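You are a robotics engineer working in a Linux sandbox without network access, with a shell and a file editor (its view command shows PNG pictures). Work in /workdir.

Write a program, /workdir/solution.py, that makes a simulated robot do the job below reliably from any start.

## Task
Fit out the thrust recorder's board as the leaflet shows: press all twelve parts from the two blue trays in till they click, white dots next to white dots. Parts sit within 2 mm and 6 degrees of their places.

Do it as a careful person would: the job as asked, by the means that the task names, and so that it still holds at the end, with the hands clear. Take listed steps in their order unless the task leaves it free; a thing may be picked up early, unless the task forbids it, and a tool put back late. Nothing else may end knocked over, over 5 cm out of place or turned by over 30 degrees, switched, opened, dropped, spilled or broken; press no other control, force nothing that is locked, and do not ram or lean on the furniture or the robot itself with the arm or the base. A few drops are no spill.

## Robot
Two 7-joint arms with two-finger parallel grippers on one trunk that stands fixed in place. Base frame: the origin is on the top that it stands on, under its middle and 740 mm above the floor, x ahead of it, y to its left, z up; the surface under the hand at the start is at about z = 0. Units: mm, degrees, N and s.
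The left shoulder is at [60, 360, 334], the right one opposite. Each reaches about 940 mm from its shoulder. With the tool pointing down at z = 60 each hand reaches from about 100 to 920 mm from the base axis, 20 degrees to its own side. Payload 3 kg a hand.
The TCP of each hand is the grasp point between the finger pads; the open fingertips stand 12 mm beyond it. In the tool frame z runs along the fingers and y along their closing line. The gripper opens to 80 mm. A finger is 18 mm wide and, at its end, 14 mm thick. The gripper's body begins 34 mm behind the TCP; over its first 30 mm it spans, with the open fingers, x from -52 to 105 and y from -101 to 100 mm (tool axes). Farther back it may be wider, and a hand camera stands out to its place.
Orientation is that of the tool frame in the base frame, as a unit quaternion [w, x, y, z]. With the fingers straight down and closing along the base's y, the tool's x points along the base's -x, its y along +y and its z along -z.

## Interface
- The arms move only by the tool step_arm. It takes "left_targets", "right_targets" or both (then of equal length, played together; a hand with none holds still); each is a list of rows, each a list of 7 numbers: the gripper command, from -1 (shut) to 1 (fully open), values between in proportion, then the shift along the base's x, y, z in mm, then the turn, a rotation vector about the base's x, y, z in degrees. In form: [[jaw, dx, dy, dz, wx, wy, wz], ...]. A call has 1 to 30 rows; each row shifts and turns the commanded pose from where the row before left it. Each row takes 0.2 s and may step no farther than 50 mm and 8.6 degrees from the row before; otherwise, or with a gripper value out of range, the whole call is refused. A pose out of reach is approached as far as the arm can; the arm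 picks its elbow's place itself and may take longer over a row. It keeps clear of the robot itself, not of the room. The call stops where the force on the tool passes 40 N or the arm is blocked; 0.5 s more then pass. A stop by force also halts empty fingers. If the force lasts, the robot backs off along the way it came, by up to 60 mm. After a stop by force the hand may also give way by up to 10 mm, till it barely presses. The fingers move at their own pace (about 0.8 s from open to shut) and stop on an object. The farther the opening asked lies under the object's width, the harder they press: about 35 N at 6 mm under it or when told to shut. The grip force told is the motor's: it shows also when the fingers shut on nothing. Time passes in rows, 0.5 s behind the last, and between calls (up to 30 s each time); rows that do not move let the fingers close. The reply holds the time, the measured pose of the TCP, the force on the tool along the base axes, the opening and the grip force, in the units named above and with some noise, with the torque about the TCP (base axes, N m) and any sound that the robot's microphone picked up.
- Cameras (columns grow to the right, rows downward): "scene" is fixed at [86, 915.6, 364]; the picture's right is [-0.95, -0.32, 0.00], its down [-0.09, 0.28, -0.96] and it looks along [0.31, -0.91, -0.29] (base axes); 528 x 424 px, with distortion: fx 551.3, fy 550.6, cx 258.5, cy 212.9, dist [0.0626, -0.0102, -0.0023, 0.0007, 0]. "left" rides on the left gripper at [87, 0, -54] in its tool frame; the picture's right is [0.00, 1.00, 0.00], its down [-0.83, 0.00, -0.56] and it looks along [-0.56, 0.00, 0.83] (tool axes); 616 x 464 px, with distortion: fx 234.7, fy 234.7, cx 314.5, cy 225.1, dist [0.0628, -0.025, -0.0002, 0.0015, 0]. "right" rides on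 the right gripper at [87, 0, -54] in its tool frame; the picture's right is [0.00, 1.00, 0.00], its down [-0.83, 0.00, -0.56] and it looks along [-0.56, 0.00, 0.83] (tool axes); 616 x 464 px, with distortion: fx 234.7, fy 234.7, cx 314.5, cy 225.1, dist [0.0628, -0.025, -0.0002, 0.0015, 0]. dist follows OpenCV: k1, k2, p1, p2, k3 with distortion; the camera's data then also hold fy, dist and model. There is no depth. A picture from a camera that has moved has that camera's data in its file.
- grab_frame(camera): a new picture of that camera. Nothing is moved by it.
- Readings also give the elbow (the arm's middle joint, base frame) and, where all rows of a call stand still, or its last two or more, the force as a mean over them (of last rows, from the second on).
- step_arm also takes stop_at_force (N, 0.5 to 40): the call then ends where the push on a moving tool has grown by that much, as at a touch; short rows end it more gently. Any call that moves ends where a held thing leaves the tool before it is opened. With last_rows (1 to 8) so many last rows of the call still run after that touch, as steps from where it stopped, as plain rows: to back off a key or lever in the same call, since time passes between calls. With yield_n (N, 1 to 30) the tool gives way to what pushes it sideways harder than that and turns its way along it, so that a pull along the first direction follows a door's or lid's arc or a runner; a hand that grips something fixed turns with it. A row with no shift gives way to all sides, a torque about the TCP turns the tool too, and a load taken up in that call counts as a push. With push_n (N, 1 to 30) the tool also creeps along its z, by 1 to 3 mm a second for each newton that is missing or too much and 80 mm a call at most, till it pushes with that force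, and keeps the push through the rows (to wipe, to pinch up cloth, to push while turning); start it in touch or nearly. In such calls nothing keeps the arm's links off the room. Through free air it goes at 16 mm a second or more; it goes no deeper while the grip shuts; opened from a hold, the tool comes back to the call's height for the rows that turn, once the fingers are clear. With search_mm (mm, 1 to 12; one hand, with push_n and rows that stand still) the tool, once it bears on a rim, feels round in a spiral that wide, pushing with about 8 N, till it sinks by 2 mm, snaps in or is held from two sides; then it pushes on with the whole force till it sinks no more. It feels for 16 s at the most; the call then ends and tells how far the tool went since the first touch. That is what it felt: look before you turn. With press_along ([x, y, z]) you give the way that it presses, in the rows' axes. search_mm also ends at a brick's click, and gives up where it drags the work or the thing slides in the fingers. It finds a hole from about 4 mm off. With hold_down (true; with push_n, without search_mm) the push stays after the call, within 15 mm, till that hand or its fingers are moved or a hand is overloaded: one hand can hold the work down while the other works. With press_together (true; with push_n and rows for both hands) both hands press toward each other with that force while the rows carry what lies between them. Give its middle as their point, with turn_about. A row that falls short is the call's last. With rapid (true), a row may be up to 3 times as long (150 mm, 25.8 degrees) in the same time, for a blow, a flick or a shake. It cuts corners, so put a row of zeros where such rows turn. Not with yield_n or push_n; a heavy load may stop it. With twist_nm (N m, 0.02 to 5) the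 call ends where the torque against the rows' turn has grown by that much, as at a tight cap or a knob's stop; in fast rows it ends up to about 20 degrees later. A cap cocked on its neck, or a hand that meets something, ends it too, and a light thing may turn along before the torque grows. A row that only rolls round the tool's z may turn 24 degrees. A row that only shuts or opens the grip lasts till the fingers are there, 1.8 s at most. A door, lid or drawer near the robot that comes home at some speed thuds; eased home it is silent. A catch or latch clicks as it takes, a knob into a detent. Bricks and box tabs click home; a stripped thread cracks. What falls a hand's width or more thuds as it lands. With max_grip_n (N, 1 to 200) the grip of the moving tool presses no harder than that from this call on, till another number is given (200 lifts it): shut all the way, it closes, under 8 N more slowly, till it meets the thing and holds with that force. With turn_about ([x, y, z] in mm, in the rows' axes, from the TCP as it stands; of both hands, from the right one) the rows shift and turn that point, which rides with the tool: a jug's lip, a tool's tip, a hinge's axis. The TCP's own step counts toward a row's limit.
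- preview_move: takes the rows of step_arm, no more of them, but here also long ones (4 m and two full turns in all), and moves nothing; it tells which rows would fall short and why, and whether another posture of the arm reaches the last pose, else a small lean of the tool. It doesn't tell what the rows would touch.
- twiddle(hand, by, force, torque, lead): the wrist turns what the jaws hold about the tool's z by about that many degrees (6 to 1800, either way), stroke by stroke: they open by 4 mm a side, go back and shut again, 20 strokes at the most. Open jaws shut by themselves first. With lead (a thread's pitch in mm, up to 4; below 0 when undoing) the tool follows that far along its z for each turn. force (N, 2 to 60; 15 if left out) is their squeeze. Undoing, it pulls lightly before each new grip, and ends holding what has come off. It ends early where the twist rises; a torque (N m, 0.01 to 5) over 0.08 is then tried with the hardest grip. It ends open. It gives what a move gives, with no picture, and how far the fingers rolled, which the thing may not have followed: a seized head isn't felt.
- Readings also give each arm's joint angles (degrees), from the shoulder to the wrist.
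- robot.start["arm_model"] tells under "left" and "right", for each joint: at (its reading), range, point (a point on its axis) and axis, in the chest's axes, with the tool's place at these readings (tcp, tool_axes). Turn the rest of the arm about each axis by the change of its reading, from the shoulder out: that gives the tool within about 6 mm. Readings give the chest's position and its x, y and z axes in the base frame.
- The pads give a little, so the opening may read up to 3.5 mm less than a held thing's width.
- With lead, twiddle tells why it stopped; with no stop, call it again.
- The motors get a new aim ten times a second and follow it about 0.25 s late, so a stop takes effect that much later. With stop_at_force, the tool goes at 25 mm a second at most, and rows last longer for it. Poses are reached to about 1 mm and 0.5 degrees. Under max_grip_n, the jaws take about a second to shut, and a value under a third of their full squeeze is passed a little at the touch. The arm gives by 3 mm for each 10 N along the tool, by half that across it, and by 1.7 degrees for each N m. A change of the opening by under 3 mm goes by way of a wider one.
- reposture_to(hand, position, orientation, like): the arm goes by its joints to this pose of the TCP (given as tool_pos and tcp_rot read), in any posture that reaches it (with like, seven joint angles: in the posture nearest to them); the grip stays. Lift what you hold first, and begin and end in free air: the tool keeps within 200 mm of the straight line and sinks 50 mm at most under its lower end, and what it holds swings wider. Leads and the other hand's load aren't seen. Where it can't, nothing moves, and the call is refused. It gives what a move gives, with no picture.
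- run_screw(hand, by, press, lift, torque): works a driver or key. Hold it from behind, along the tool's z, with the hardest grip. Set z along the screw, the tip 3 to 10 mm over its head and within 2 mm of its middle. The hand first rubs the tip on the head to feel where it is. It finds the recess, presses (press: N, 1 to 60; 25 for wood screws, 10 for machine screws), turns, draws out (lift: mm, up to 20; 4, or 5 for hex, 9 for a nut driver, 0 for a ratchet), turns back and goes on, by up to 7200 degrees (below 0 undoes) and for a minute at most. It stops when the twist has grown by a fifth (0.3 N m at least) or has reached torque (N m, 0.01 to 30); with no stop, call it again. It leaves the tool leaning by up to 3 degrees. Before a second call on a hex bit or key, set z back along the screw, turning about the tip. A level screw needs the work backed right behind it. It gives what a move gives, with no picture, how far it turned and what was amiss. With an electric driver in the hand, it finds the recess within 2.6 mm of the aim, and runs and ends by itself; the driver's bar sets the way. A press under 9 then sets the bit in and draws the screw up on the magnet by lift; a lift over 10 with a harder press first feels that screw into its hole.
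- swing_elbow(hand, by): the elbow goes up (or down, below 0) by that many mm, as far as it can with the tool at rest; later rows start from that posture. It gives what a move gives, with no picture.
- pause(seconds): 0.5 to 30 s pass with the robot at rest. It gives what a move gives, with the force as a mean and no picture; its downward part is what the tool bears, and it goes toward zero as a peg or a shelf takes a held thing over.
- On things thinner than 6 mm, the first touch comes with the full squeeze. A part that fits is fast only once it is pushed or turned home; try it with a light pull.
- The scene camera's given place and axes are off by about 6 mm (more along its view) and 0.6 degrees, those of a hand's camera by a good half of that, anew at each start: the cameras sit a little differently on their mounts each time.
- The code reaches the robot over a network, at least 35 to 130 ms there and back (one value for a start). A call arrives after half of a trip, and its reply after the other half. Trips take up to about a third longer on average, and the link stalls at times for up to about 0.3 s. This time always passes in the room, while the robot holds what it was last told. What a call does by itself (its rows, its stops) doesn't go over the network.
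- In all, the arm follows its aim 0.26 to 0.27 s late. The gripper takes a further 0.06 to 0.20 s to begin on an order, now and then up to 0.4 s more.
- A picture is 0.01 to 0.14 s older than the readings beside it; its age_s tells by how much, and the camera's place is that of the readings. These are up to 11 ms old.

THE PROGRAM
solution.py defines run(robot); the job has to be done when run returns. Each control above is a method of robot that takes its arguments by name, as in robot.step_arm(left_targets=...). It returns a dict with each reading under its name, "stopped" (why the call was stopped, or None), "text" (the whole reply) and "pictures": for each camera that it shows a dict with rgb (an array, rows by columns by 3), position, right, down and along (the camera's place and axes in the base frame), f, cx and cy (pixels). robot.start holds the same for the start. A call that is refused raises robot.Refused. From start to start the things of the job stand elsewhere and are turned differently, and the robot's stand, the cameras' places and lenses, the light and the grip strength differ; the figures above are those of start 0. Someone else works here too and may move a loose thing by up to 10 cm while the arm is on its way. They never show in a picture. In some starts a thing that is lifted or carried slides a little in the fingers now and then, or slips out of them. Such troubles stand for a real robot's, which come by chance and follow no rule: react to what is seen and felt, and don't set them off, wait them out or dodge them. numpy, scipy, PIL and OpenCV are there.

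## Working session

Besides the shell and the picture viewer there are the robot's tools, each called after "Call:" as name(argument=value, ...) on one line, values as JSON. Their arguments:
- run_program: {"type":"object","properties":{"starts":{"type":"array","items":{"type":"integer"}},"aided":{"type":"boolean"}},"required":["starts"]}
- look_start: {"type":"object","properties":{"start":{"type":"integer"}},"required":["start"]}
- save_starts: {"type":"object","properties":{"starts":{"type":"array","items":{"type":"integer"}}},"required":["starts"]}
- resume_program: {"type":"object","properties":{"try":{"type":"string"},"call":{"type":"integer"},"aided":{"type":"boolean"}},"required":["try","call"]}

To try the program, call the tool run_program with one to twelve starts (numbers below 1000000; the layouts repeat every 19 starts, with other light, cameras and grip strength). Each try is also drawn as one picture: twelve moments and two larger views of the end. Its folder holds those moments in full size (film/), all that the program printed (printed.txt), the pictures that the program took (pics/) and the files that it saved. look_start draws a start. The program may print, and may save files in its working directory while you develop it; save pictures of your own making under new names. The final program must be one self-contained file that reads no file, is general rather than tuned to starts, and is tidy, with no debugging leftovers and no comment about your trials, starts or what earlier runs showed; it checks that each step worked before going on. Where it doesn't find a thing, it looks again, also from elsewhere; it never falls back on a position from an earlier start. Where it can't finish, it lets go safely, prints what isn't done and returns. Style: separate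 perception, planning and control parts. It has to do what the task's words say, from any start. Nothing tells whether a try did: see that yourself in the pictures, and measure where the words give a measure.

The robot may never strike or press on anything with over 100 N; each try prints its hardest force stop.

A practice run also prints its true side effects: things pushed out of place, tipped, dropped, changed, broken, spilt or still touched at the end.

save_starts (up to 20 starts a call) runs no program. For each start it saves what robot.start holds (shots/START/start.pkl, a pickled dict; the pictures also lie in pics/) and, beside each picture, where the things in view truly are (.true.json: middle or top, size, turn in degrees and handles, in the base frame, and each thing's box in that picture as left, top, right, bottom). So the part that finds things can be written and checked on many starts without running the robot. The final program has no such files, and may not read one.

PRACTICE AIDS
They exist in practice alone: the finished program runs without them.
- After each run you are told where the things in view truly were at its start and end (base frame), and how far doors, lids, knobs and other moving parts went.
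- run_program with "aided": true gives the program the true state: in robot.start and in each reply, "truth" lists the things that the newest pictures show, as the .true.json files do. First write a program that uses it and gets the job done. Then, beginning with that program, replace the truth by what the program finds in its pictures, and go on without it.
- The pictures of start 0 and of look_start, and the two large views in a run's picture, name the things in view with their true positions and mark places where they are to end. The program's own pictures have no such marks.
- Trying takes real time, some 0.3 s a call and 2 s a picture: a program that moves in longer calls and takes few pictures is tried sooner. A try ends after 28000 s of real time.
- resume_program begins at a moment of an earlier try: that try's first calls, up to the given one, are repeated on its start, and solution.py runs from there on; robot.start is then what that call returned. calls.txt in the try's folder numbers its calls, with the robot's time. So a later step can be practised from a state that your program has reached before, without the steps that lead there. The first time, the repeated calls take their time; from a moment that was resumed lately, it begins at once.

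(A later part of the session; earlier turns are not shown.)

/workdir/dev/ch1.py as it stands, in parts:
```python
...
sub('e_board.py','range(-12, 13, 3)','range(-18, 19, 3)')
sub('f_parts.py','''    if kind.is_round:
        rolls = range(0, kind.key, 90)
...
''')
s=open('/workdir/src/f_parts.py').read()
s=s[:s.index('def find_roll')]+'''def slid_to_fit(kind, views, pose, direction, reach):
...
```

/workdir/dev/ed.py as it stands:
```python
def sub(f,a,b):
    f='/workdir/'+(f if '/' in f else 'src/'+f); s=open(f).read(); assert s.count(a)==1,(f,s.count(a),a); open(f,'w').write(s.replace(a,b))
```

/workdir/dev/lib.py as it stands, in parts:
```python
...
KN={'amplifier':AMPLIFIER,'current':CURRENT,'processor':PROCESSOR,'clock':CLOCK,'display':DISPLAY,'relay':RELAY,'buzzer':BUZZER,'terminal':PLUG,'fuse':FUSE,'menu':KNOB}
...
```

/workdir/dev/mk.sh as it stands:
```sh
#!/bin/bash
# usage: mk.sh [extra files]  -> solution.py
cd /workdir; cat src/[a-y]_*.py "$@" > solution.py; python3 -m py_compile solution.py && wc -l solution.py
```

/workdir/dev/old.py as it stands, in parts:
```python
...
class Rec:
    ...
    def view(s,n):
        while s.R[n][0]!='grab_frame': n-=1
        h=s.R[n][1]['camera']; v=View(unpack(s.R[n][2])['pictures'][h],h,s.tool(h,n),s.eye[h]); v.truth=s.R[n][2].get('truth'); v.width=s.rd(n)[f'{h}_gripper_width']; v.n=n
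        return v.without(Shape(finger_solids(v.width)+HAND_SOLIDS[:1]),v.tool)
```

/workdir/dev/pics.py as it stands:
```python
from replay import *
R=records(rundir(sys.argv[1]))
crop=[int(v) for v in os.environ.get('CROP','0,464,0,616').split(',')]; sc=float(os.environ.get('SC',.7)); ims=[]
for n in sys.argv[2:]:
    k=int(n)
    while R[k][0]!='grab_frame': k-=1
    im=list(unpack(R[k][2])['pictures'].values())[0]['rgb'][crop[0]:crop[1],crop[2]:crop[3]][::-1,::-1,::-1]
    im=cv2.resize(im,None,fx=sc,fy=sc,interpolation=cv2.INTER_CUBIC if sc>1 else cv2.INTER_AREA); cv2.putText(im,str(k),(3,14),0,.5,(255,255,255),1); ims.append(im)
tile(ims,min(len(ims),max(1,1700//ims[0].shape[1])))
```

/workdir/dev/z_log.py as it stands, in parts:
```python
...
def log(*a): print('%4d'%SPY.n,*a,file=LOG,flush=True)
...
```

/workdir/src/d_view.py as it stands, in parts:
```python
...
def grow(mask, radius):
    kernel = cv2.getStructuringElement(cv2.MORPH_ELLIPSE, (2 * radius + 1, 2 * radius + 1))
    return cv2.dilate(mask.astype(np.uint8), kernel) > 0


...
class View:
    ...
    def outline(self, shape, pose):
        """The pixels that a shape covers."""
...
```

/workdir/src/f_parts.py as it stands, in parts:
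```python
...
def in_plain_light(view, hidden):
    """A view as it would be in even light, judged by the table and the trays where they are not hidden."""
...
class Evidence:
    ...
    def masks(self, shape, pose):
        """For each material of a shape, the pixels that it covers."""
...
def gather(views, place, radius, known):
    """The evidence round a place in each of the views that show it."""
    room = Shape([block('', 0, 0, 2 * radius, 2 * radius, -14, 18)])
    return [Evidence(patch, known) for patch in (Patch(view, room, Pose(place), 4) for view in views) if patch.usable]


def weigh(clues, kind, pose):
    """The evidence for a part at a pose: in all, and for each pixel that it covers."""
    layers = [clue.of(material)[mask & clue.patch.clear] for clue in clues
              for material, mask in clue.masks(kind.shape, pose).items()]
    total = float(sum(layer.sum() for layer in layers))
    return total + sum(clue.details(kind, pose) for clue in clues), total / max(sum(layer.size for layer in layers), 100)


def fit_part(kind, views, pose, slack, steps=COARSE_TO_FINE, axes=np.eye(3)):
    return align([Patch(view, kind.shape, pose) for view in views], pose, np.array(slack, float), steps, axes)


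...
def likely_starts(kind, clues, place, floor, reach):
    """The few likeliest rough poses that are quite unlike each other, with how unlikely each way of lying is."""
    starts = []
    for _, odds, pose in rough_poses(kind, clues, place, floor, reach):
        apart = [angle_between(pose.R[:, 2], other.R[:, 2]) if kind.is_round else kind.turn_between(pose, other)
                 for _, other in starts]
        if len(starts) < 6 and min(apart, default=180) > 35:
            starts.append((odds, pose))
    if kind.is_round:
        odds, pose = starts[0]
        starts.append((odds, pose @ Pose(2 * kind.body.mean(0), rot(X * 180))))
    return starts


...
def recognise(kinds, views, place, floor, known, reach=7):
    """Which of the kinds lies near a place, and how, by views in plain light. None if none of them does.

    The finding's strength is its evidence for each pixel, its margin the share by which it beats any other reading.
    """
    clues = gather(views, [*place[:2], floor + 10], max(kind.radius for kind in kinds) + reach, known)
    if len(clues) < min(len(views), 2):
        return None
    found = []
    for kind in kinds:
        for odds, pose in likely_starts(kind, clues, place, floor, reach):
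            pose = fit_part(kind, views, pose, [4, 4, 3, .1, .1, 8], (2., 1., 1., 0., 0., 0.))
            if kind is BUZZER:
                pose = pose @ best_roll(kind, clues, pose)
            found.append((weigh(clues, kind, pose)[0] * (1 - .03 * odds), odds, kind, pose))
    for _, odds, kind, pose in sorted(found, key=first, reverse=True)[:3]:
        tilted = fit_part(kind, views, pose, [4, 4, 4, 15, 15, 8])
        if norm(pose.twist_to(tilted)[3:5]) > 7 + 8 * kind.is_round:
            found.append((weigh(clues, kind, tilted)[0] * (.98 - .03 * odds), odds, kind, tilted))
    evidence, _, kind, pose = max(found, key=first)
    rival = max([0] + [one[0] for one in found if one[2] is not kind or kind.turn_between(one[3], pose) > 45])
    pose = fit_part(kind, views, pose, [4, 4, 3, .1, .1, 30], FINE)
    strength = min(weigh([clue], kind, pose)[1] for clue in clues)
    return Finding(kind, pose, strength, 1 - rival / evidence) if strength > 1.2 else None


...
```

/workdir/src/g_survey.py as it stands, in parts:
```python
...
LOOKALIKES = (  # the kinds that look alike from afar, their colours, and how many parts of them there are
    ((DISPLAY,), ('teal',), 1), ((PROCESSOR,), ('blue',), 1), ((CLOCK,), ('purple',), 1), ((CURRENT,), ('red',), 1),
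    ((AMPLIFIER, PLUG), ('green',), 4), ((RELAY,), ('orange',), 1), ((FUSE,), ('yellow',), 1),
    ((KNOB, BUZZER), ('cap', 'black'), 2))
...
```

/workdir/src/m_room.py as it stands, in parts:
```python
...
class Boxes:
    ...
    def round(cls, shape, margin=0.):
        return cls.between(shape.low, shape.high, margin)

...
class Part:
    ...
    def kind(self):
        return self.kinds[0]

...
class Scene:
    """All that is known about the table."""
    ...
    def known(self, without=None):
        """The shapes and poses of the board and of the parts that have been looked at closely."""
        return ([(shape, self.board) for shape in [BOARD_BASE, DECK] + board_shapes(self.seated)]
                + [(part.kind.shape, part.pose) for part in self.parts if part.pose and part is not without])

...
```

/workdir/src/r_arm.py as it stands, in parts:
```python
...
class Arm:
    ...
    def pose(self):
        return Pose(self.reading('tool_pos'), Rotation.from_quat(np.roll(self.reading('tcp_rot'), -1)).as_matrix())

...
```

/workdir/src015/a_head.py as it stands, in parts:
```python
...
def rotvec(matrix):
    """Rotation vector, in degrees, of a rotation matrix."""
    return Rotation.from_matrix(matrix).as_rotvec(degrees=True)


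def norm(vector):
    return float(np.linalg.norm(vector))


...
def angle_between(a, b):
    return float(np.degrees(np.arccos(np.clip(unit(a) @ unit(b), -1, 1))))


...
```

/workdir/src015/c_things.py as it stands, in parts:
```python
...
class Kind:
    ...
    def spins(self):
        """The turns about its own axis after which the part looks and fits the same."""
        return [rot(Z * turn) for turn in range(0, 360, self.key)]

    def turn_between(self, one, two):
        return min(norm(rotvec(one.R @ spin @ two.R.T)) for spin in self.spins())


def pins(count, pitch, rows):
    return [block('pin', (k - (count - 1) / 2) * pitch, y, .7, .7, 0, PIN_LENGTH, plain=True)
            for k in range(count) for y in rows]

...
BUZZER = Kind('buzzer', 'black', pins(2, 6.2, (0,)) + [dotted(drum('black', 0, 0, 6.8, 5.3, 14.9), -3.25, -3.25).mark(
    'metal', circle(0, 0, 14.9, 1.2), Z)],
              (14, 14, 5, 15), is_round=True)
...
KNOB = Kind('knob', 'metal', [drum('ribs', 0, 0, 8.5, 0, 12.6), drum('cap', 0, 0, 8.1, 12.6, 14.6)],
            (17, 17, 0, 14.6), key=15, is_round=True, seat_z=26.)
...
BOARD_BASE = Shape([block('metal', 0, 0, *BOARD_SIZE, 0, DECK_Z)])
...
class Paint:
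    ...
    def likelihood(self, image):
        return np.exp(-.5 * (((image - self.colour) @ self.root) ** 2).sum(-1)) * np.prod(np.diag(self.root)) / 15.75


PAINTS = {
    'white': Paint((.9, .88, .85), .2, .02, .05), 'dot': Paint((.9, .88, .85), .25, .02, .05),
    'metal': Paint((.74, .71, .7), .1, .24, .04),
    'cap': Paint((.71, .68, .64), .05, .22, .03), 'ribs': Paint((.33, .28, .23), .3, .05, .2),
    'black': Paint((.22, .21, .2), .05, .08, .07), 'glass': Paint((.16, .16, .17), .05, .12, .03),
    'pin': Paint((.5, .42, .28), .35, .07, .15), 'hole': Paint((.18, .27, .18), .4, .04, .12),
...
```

View /workdir/dev/v.png

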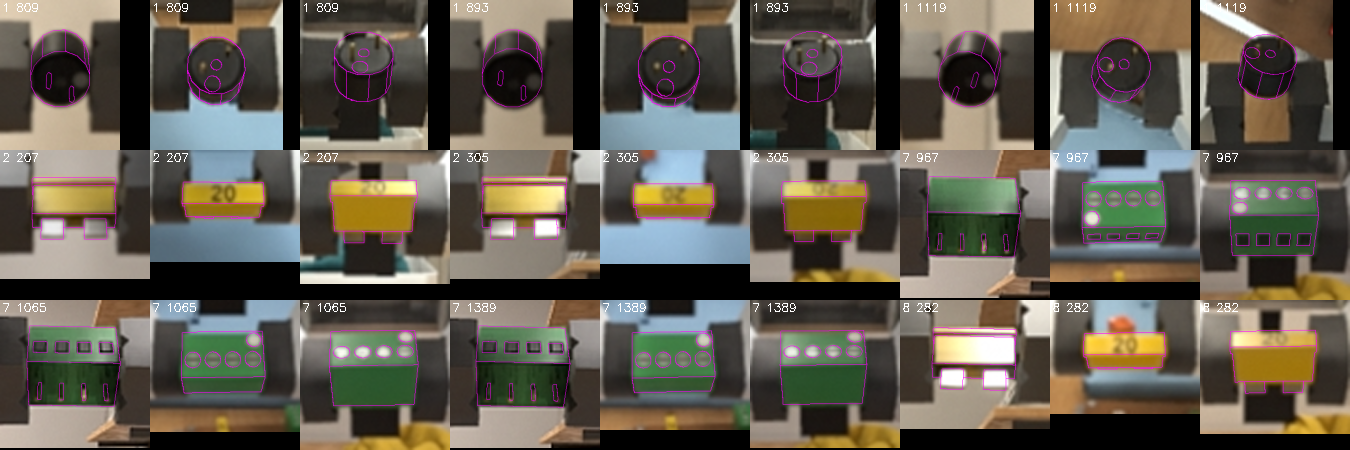

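```bash
cd /workdir/dev && export OMP_NUM_THREADS=1 && python3 - <<'EOF'
from ed import sub
sub('c_things.py','''        return min(norm(rotvec(one.R @ spin @ two.R.T)) for spin in self.spins())
''','''        return min(norm(rotvec(one.R @ spin @ two.R.T)) for spin in self.spins())

    def turn_of_outline(self, one, two):
        """As turn_between, but a round part's turn about its own axis doesn't count."""
        return angle_between(one.R[:, 2], two.R[:, 2]) if self.is_round else self.turn_between(one, two)
''')
sub('f_parts.py','''        apart = [angle_between(pose.R[:, 2], other.R[:, 2]) if kind.is_round else kind.turn_between(pose, other)
                 for _, other in starts]
        if len(starts) < 6 and min(apart, default=180) > 35:
''','''        if len(starts) < 6 - 2 * kind.is_round and all(kind.turn_of_outline(pose, other) > 35 for _, other in starts):
''')
sub('f_parts.py','kind.turn_between(one[3], pose) > 45','kind.turn_of_outline(one[3], pose) > 45')
EOF
cat > t_q.py <<'EOF'
from old import *
r=Rec(1)
for ns in ((970,973),(869,872)):
  V=[r.view(n) for n in ns]; t=[t for t in V[0].truth if 'buzzer' in t['name']][0]
  P=[in_plain_light(v,v.outline(BOARD_BASE,r.board[v.hand])) for v in V]
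  f=recognise((BUZZER,),P[:1],np.array(t['centre']),4 if t['foot_top_z'][0]>2 else 0,[]); pose=fit_part(BUZZER,P,f.pose,[4,4,3,.1,.1,8])
  for v,c in zip(V,gather(P,pose.p,20,[])):
    m=c.masks(BUZZER.shape,pose)['black']; im=c.patch.image
    print(weigh([c],BUZZER,pose)[1],np.percentile(im[m],[10,50,90],axis=0).round(2).tolist(),np.median(im[~grow(m,6)],0),'raw',np.median(v.rgb[c.patch.window][m],0),np.median(v.rgb[c.patch.window][~grow(m,6)],0),'lik',np.median(PAINTS['black'].likelihood(im[m])),np.median(c.ground[m]))
EOF
python3 t_q.py
```

```text
3.4620325945425723 [[0.18, 0.15, 0.11], [0.25, 0.23, 0.17], [0.36, 0.32, 0.27]] [0.64 0.48 0.3 ] raw [0.31 0.28 0.22] [0.82 0.62 0.39] lik 257.13327 0.2035772
1.1033170536093042 [[0.14, 0.1, 0.05], [0.21, 0.18, 0.13], [0.46, 0.35, 0.23]] [0.65 0.46 0.26] raw [0.14 0.12 0.08] [0.49 0.35 0.2 ] lik 20.26718 0.99224037
5.218541555025948 [[0.12, 0.14, 0.14], [0.18, 0.18, 0.18], [0.32, 0.33, 0.32]] [0.53 0.65 0.72] raw [0.18 0.19 0.18] [0.56 0.68 0.75] lik 521.6714 0.04247936
4.699107228973766 [[0.09, 0.11, 0.12], [0.18, 0.19, 0.19], [0.33, 0.38, 0.41]] [0.54 0.64 0.71] raw [0.16 0.17 0.16] [0.55 0.6  0.64] lik 177.89397 0.1382066
```

```bash
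cd /workdir; grep -h " recognise " runs/015_start*/log.txt | grep -v None | sed 's/  */ /g; s/\[ /[/g' | awk '{s="";for(i=1;i<=NF;i++) if($i~/^s[0-9]/) s=substr($i,2); print s, $3,$4, ($0~/TRUE/)?"T":"phantom"}' | sort -n | head -30 | tr '\n' ';'; echo; grep -h " recognise " runs/015_start*/log.txt | grep -v None | grep -v TRUE | cut -c1-120 | head; grep -h " recognise " runs/015_start*/log.txt | grep -c None
```

```text
1.2 2v buzzer T;1.3 2v processor T;1.3 2v terminal T;1.5 1v current T;1.6 1v processor T;1.6 2v current T;1.7 1v amplifier T;1.7 1v amplifier T;1.7 2v amplifier T;1.7 2v amplifier T;1.7 2v fuse T;1.8 2v processor T;1.9 1v amplifier T;1.9 2v amplifier T;1.9 3v buzzer T;2.0 1v amplifier T;2.0 2v amplifier T;2.0 2v knob T;2.1 1v amplifier T;2.1 1v amplifier T;2.1 2v amplifier T;2.1 2v amplifier T;2.1 2v fuse T;2.1 2v knob T;2.1 2v knob T;2.3 1v amplifier T;2.3 1v processor T;2.3 2v amplifier T;2.3 2v fuse T;2.3 2v knob T;
121
```

```bash
cd /workdir/dev && export OMP_NUM_THREADS=1 && cat > t_r.py <<'EOF'
from old import *
import lib
src=open('/workdir/src/f_parts.py').read().replace('if strength > 1.2 else None','')
exec(src,lib.__dict__)
out=[]
for s in (0,1,2,3,5,7,8,9):
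    r=Rec(s); cnt=0
    for l in open(r.dir+'/log.txt'):
        m=re.match(r' *(\d+) recognise 1v None (\w+).*\[(.*)\]',l)
        if m and cnt<7:
            cnt+=1
            n=int(m[1]); k=KN.get(m[2],KNOB); kinds=[g[0] for g in LOOKALIKES if k in g[0]][0]; pl=np.array(m[3].split(),float)
            v=r.view(n); p=in_plain_light(v,v.outline(BOARD_BASE,r.board[v.hand]))
            sc=Scene(); sc.board=r.board[v.hand]
            f=lib.recognise(kinds,[p],pl,2,sc.known(),10)
            t=min((t for t in v.truth if 'tray' not in t['name']),key=lambda t:norm((pl-t['centre'])[:2]))
            out.append((round(f.strength,1) if f else -9,s,n,m[2][:4],t['name'].split()[1][:5],round(norm((pl-t['centre'])[:2]))))
for o in sorted(out,reverse=True): print(o,end=' ')
EOF
python3 t_r.py
```

```text
(5.4, 0, 274, 'ampl', 'termi', 19) (5.3, 0, 417, 'ampl', 'termi', 19) (4.9, 0, 342, 'ampl', 'termi', 19) (4.8, 0, 345, 'ampl', 'termi', 19) (4.8, 0, 271, 'ampl', 'termi', 19) (2.9, 5, 301, 'ampl', 'termi', 15) (-1.1, 1, 688, 'knob', 'buzze', 28) (-1.3, 7, 1541, 'knob', 'proce', 87) (-1.7, 7, 1535, 'knob', 'ampli', 78) (-2.3, 1, 676, 'knob', 'menu', 213) (-2.6, 1, 685, 'knob', 'buzze', 28) (-2.8, 7, 801, 'rela', 'relay', 0) (-3.0, 0, 206, 'ampl', 'termi', 58) (-3.4, 5, 213, 'ampl', 'ampli', 63) (-3.4, 1, 691, 'knob', 'fuse', 124) (-3.5, 1, 697, 'knob', 'termi', 59) (-3.6, 5, 224, 'ampl', 'relay', 64) (-3.7, 1, 694, 'knob', 'fuse', 124) (-4.1, 1, 679, 'knob', 'menu', 213) (-4.2, 5, 233, 'ampl', 'relay', 74) (-4.9, 7, 1526, 'knob', 'ampli', 94) (-5.0, 7, 1538, 'knob', 'proce', 87) (-5.0, 7, 1529, 'knob', 'ampli', 94) (-5.1, 7, 1532, 'knob', 'ampli', 78) (-5.2, 5, 220, 'ampl', 'relay', 64) (-5.5, 0, 203, 'ampl', 'termi', 58) (-6.5, 5, 229, 'ampl', 'relay', 74) (-6.5, 5, 210, 'ampl',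 'ampli', 63) 
```

```bash
cd /workdir/dev && export OMP_NUM_THREADS=1 && python3 -c "
from ed import sub
sub('f_parts.py','if strength > 1.2 else None','if strength > .6 else None')
sub('s_scout.py','if strength < 1 or norm','if strength < .5 or norm')"; ./lg.sh 7 170 | awk '$1>=795 && $1<=830'; SC=1 python3 pics.py 7 801 804
```

```text
 796 stop row 7 (right hand): TOUCH
 798 put_down [350. -263. 14.] 
 798 ===== RELAY t=1183 cpu=214
 801 recognise 1v None relay [350. -263. 14.] 
 804 recognise 1v relay [349.4 -264.1 16.9] y50 up[0. -0. 1.] low6.7 s4.5 m0.05 TRUE d[-0.6 -1.1 2.9] dyaw 1 tilt 0 
 807 recognise 2v relay [350.5 -262.4 14.6] y49 up[-0. -0. 1.] low4.4 s3.6 m0.07 TRUE d[0.5 0.6 0.6] dyaw 0 tilt 0 
 808 pick right [350.5 -262.4 24.8] y-221 t0 in part [0. 0. 20.5] open 27 cost 0.5
 812 refit 3v [-0.1 -0. 0.1 -0. ] s3.7 TRUE d[0.4 0.6 0.6] dyaw 0 tilt 0 
 818 ease_in short 0.1 off [0.5 0.1 -0.1] F [-0.7 -0.2 1. ] 
 820 grip w 17.8/19.0 F [0.1 0.2 0.1] 
 825 fit_grip [-1. 0.3 0. 0. 0.3 -0. ] marks [410, -114] TRUE d[0.8 0.4 0.5] dyaw -0 tilt 0 
 825 follow_board True 0.49 [-0.2 1.1 0.2 0.2] 
```

View /workdir/dev/v.png

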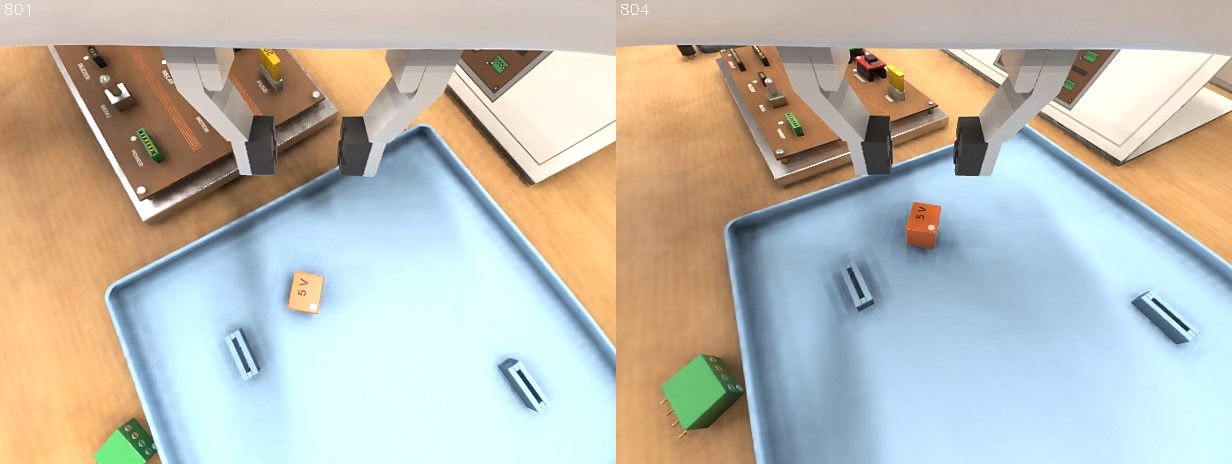

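```bash
cd /workdir/dev && export OMP_NUM_THREADS=1 && ./mk.sh dev/z_log.py; python3 -m pyflakes ../solution.py 2>&1 | head; grep -n "parking_pose\b\|marks_between\|find_roll\|Pressing\|\.contact" ../solution.py; time python3 bench.py 8 12
```

```text
2514 solution.py
python3.13: No module named pyflakes
1348:def marks_between(hand, start, end, height, keep_off=True):
1361:    choices = [marks_between(hand, start, end, *rise) for rise in rises]
1365:        marks = marks_between(hand, start, end, 100)
1898:            marks += marks_between(self.name, marks[-1], pose, 160)[1:]
8 THRUST[380, 281] MOVE26 c0.0 | FUSE[220, -227] DRAG60 | MOTOR[180, -241] MOVE14 c1.5
9 FUSE:missing | CLOCK[156, 301] d1 c1.8 | BUZZER:missing | MOTOR[337, -345] MOVE25 c4.0
10 TORQUE[387, -354] MOVE2 c6.5 | MOTOR[233, -230] MOVE20 c5.5
11 THRUST[243, 422] d1 c1.0 | MOTOR[462, -171] MOVE17 c4.2
real	0m42.658s
user	0m41.293s
sys	0m0.175s
```

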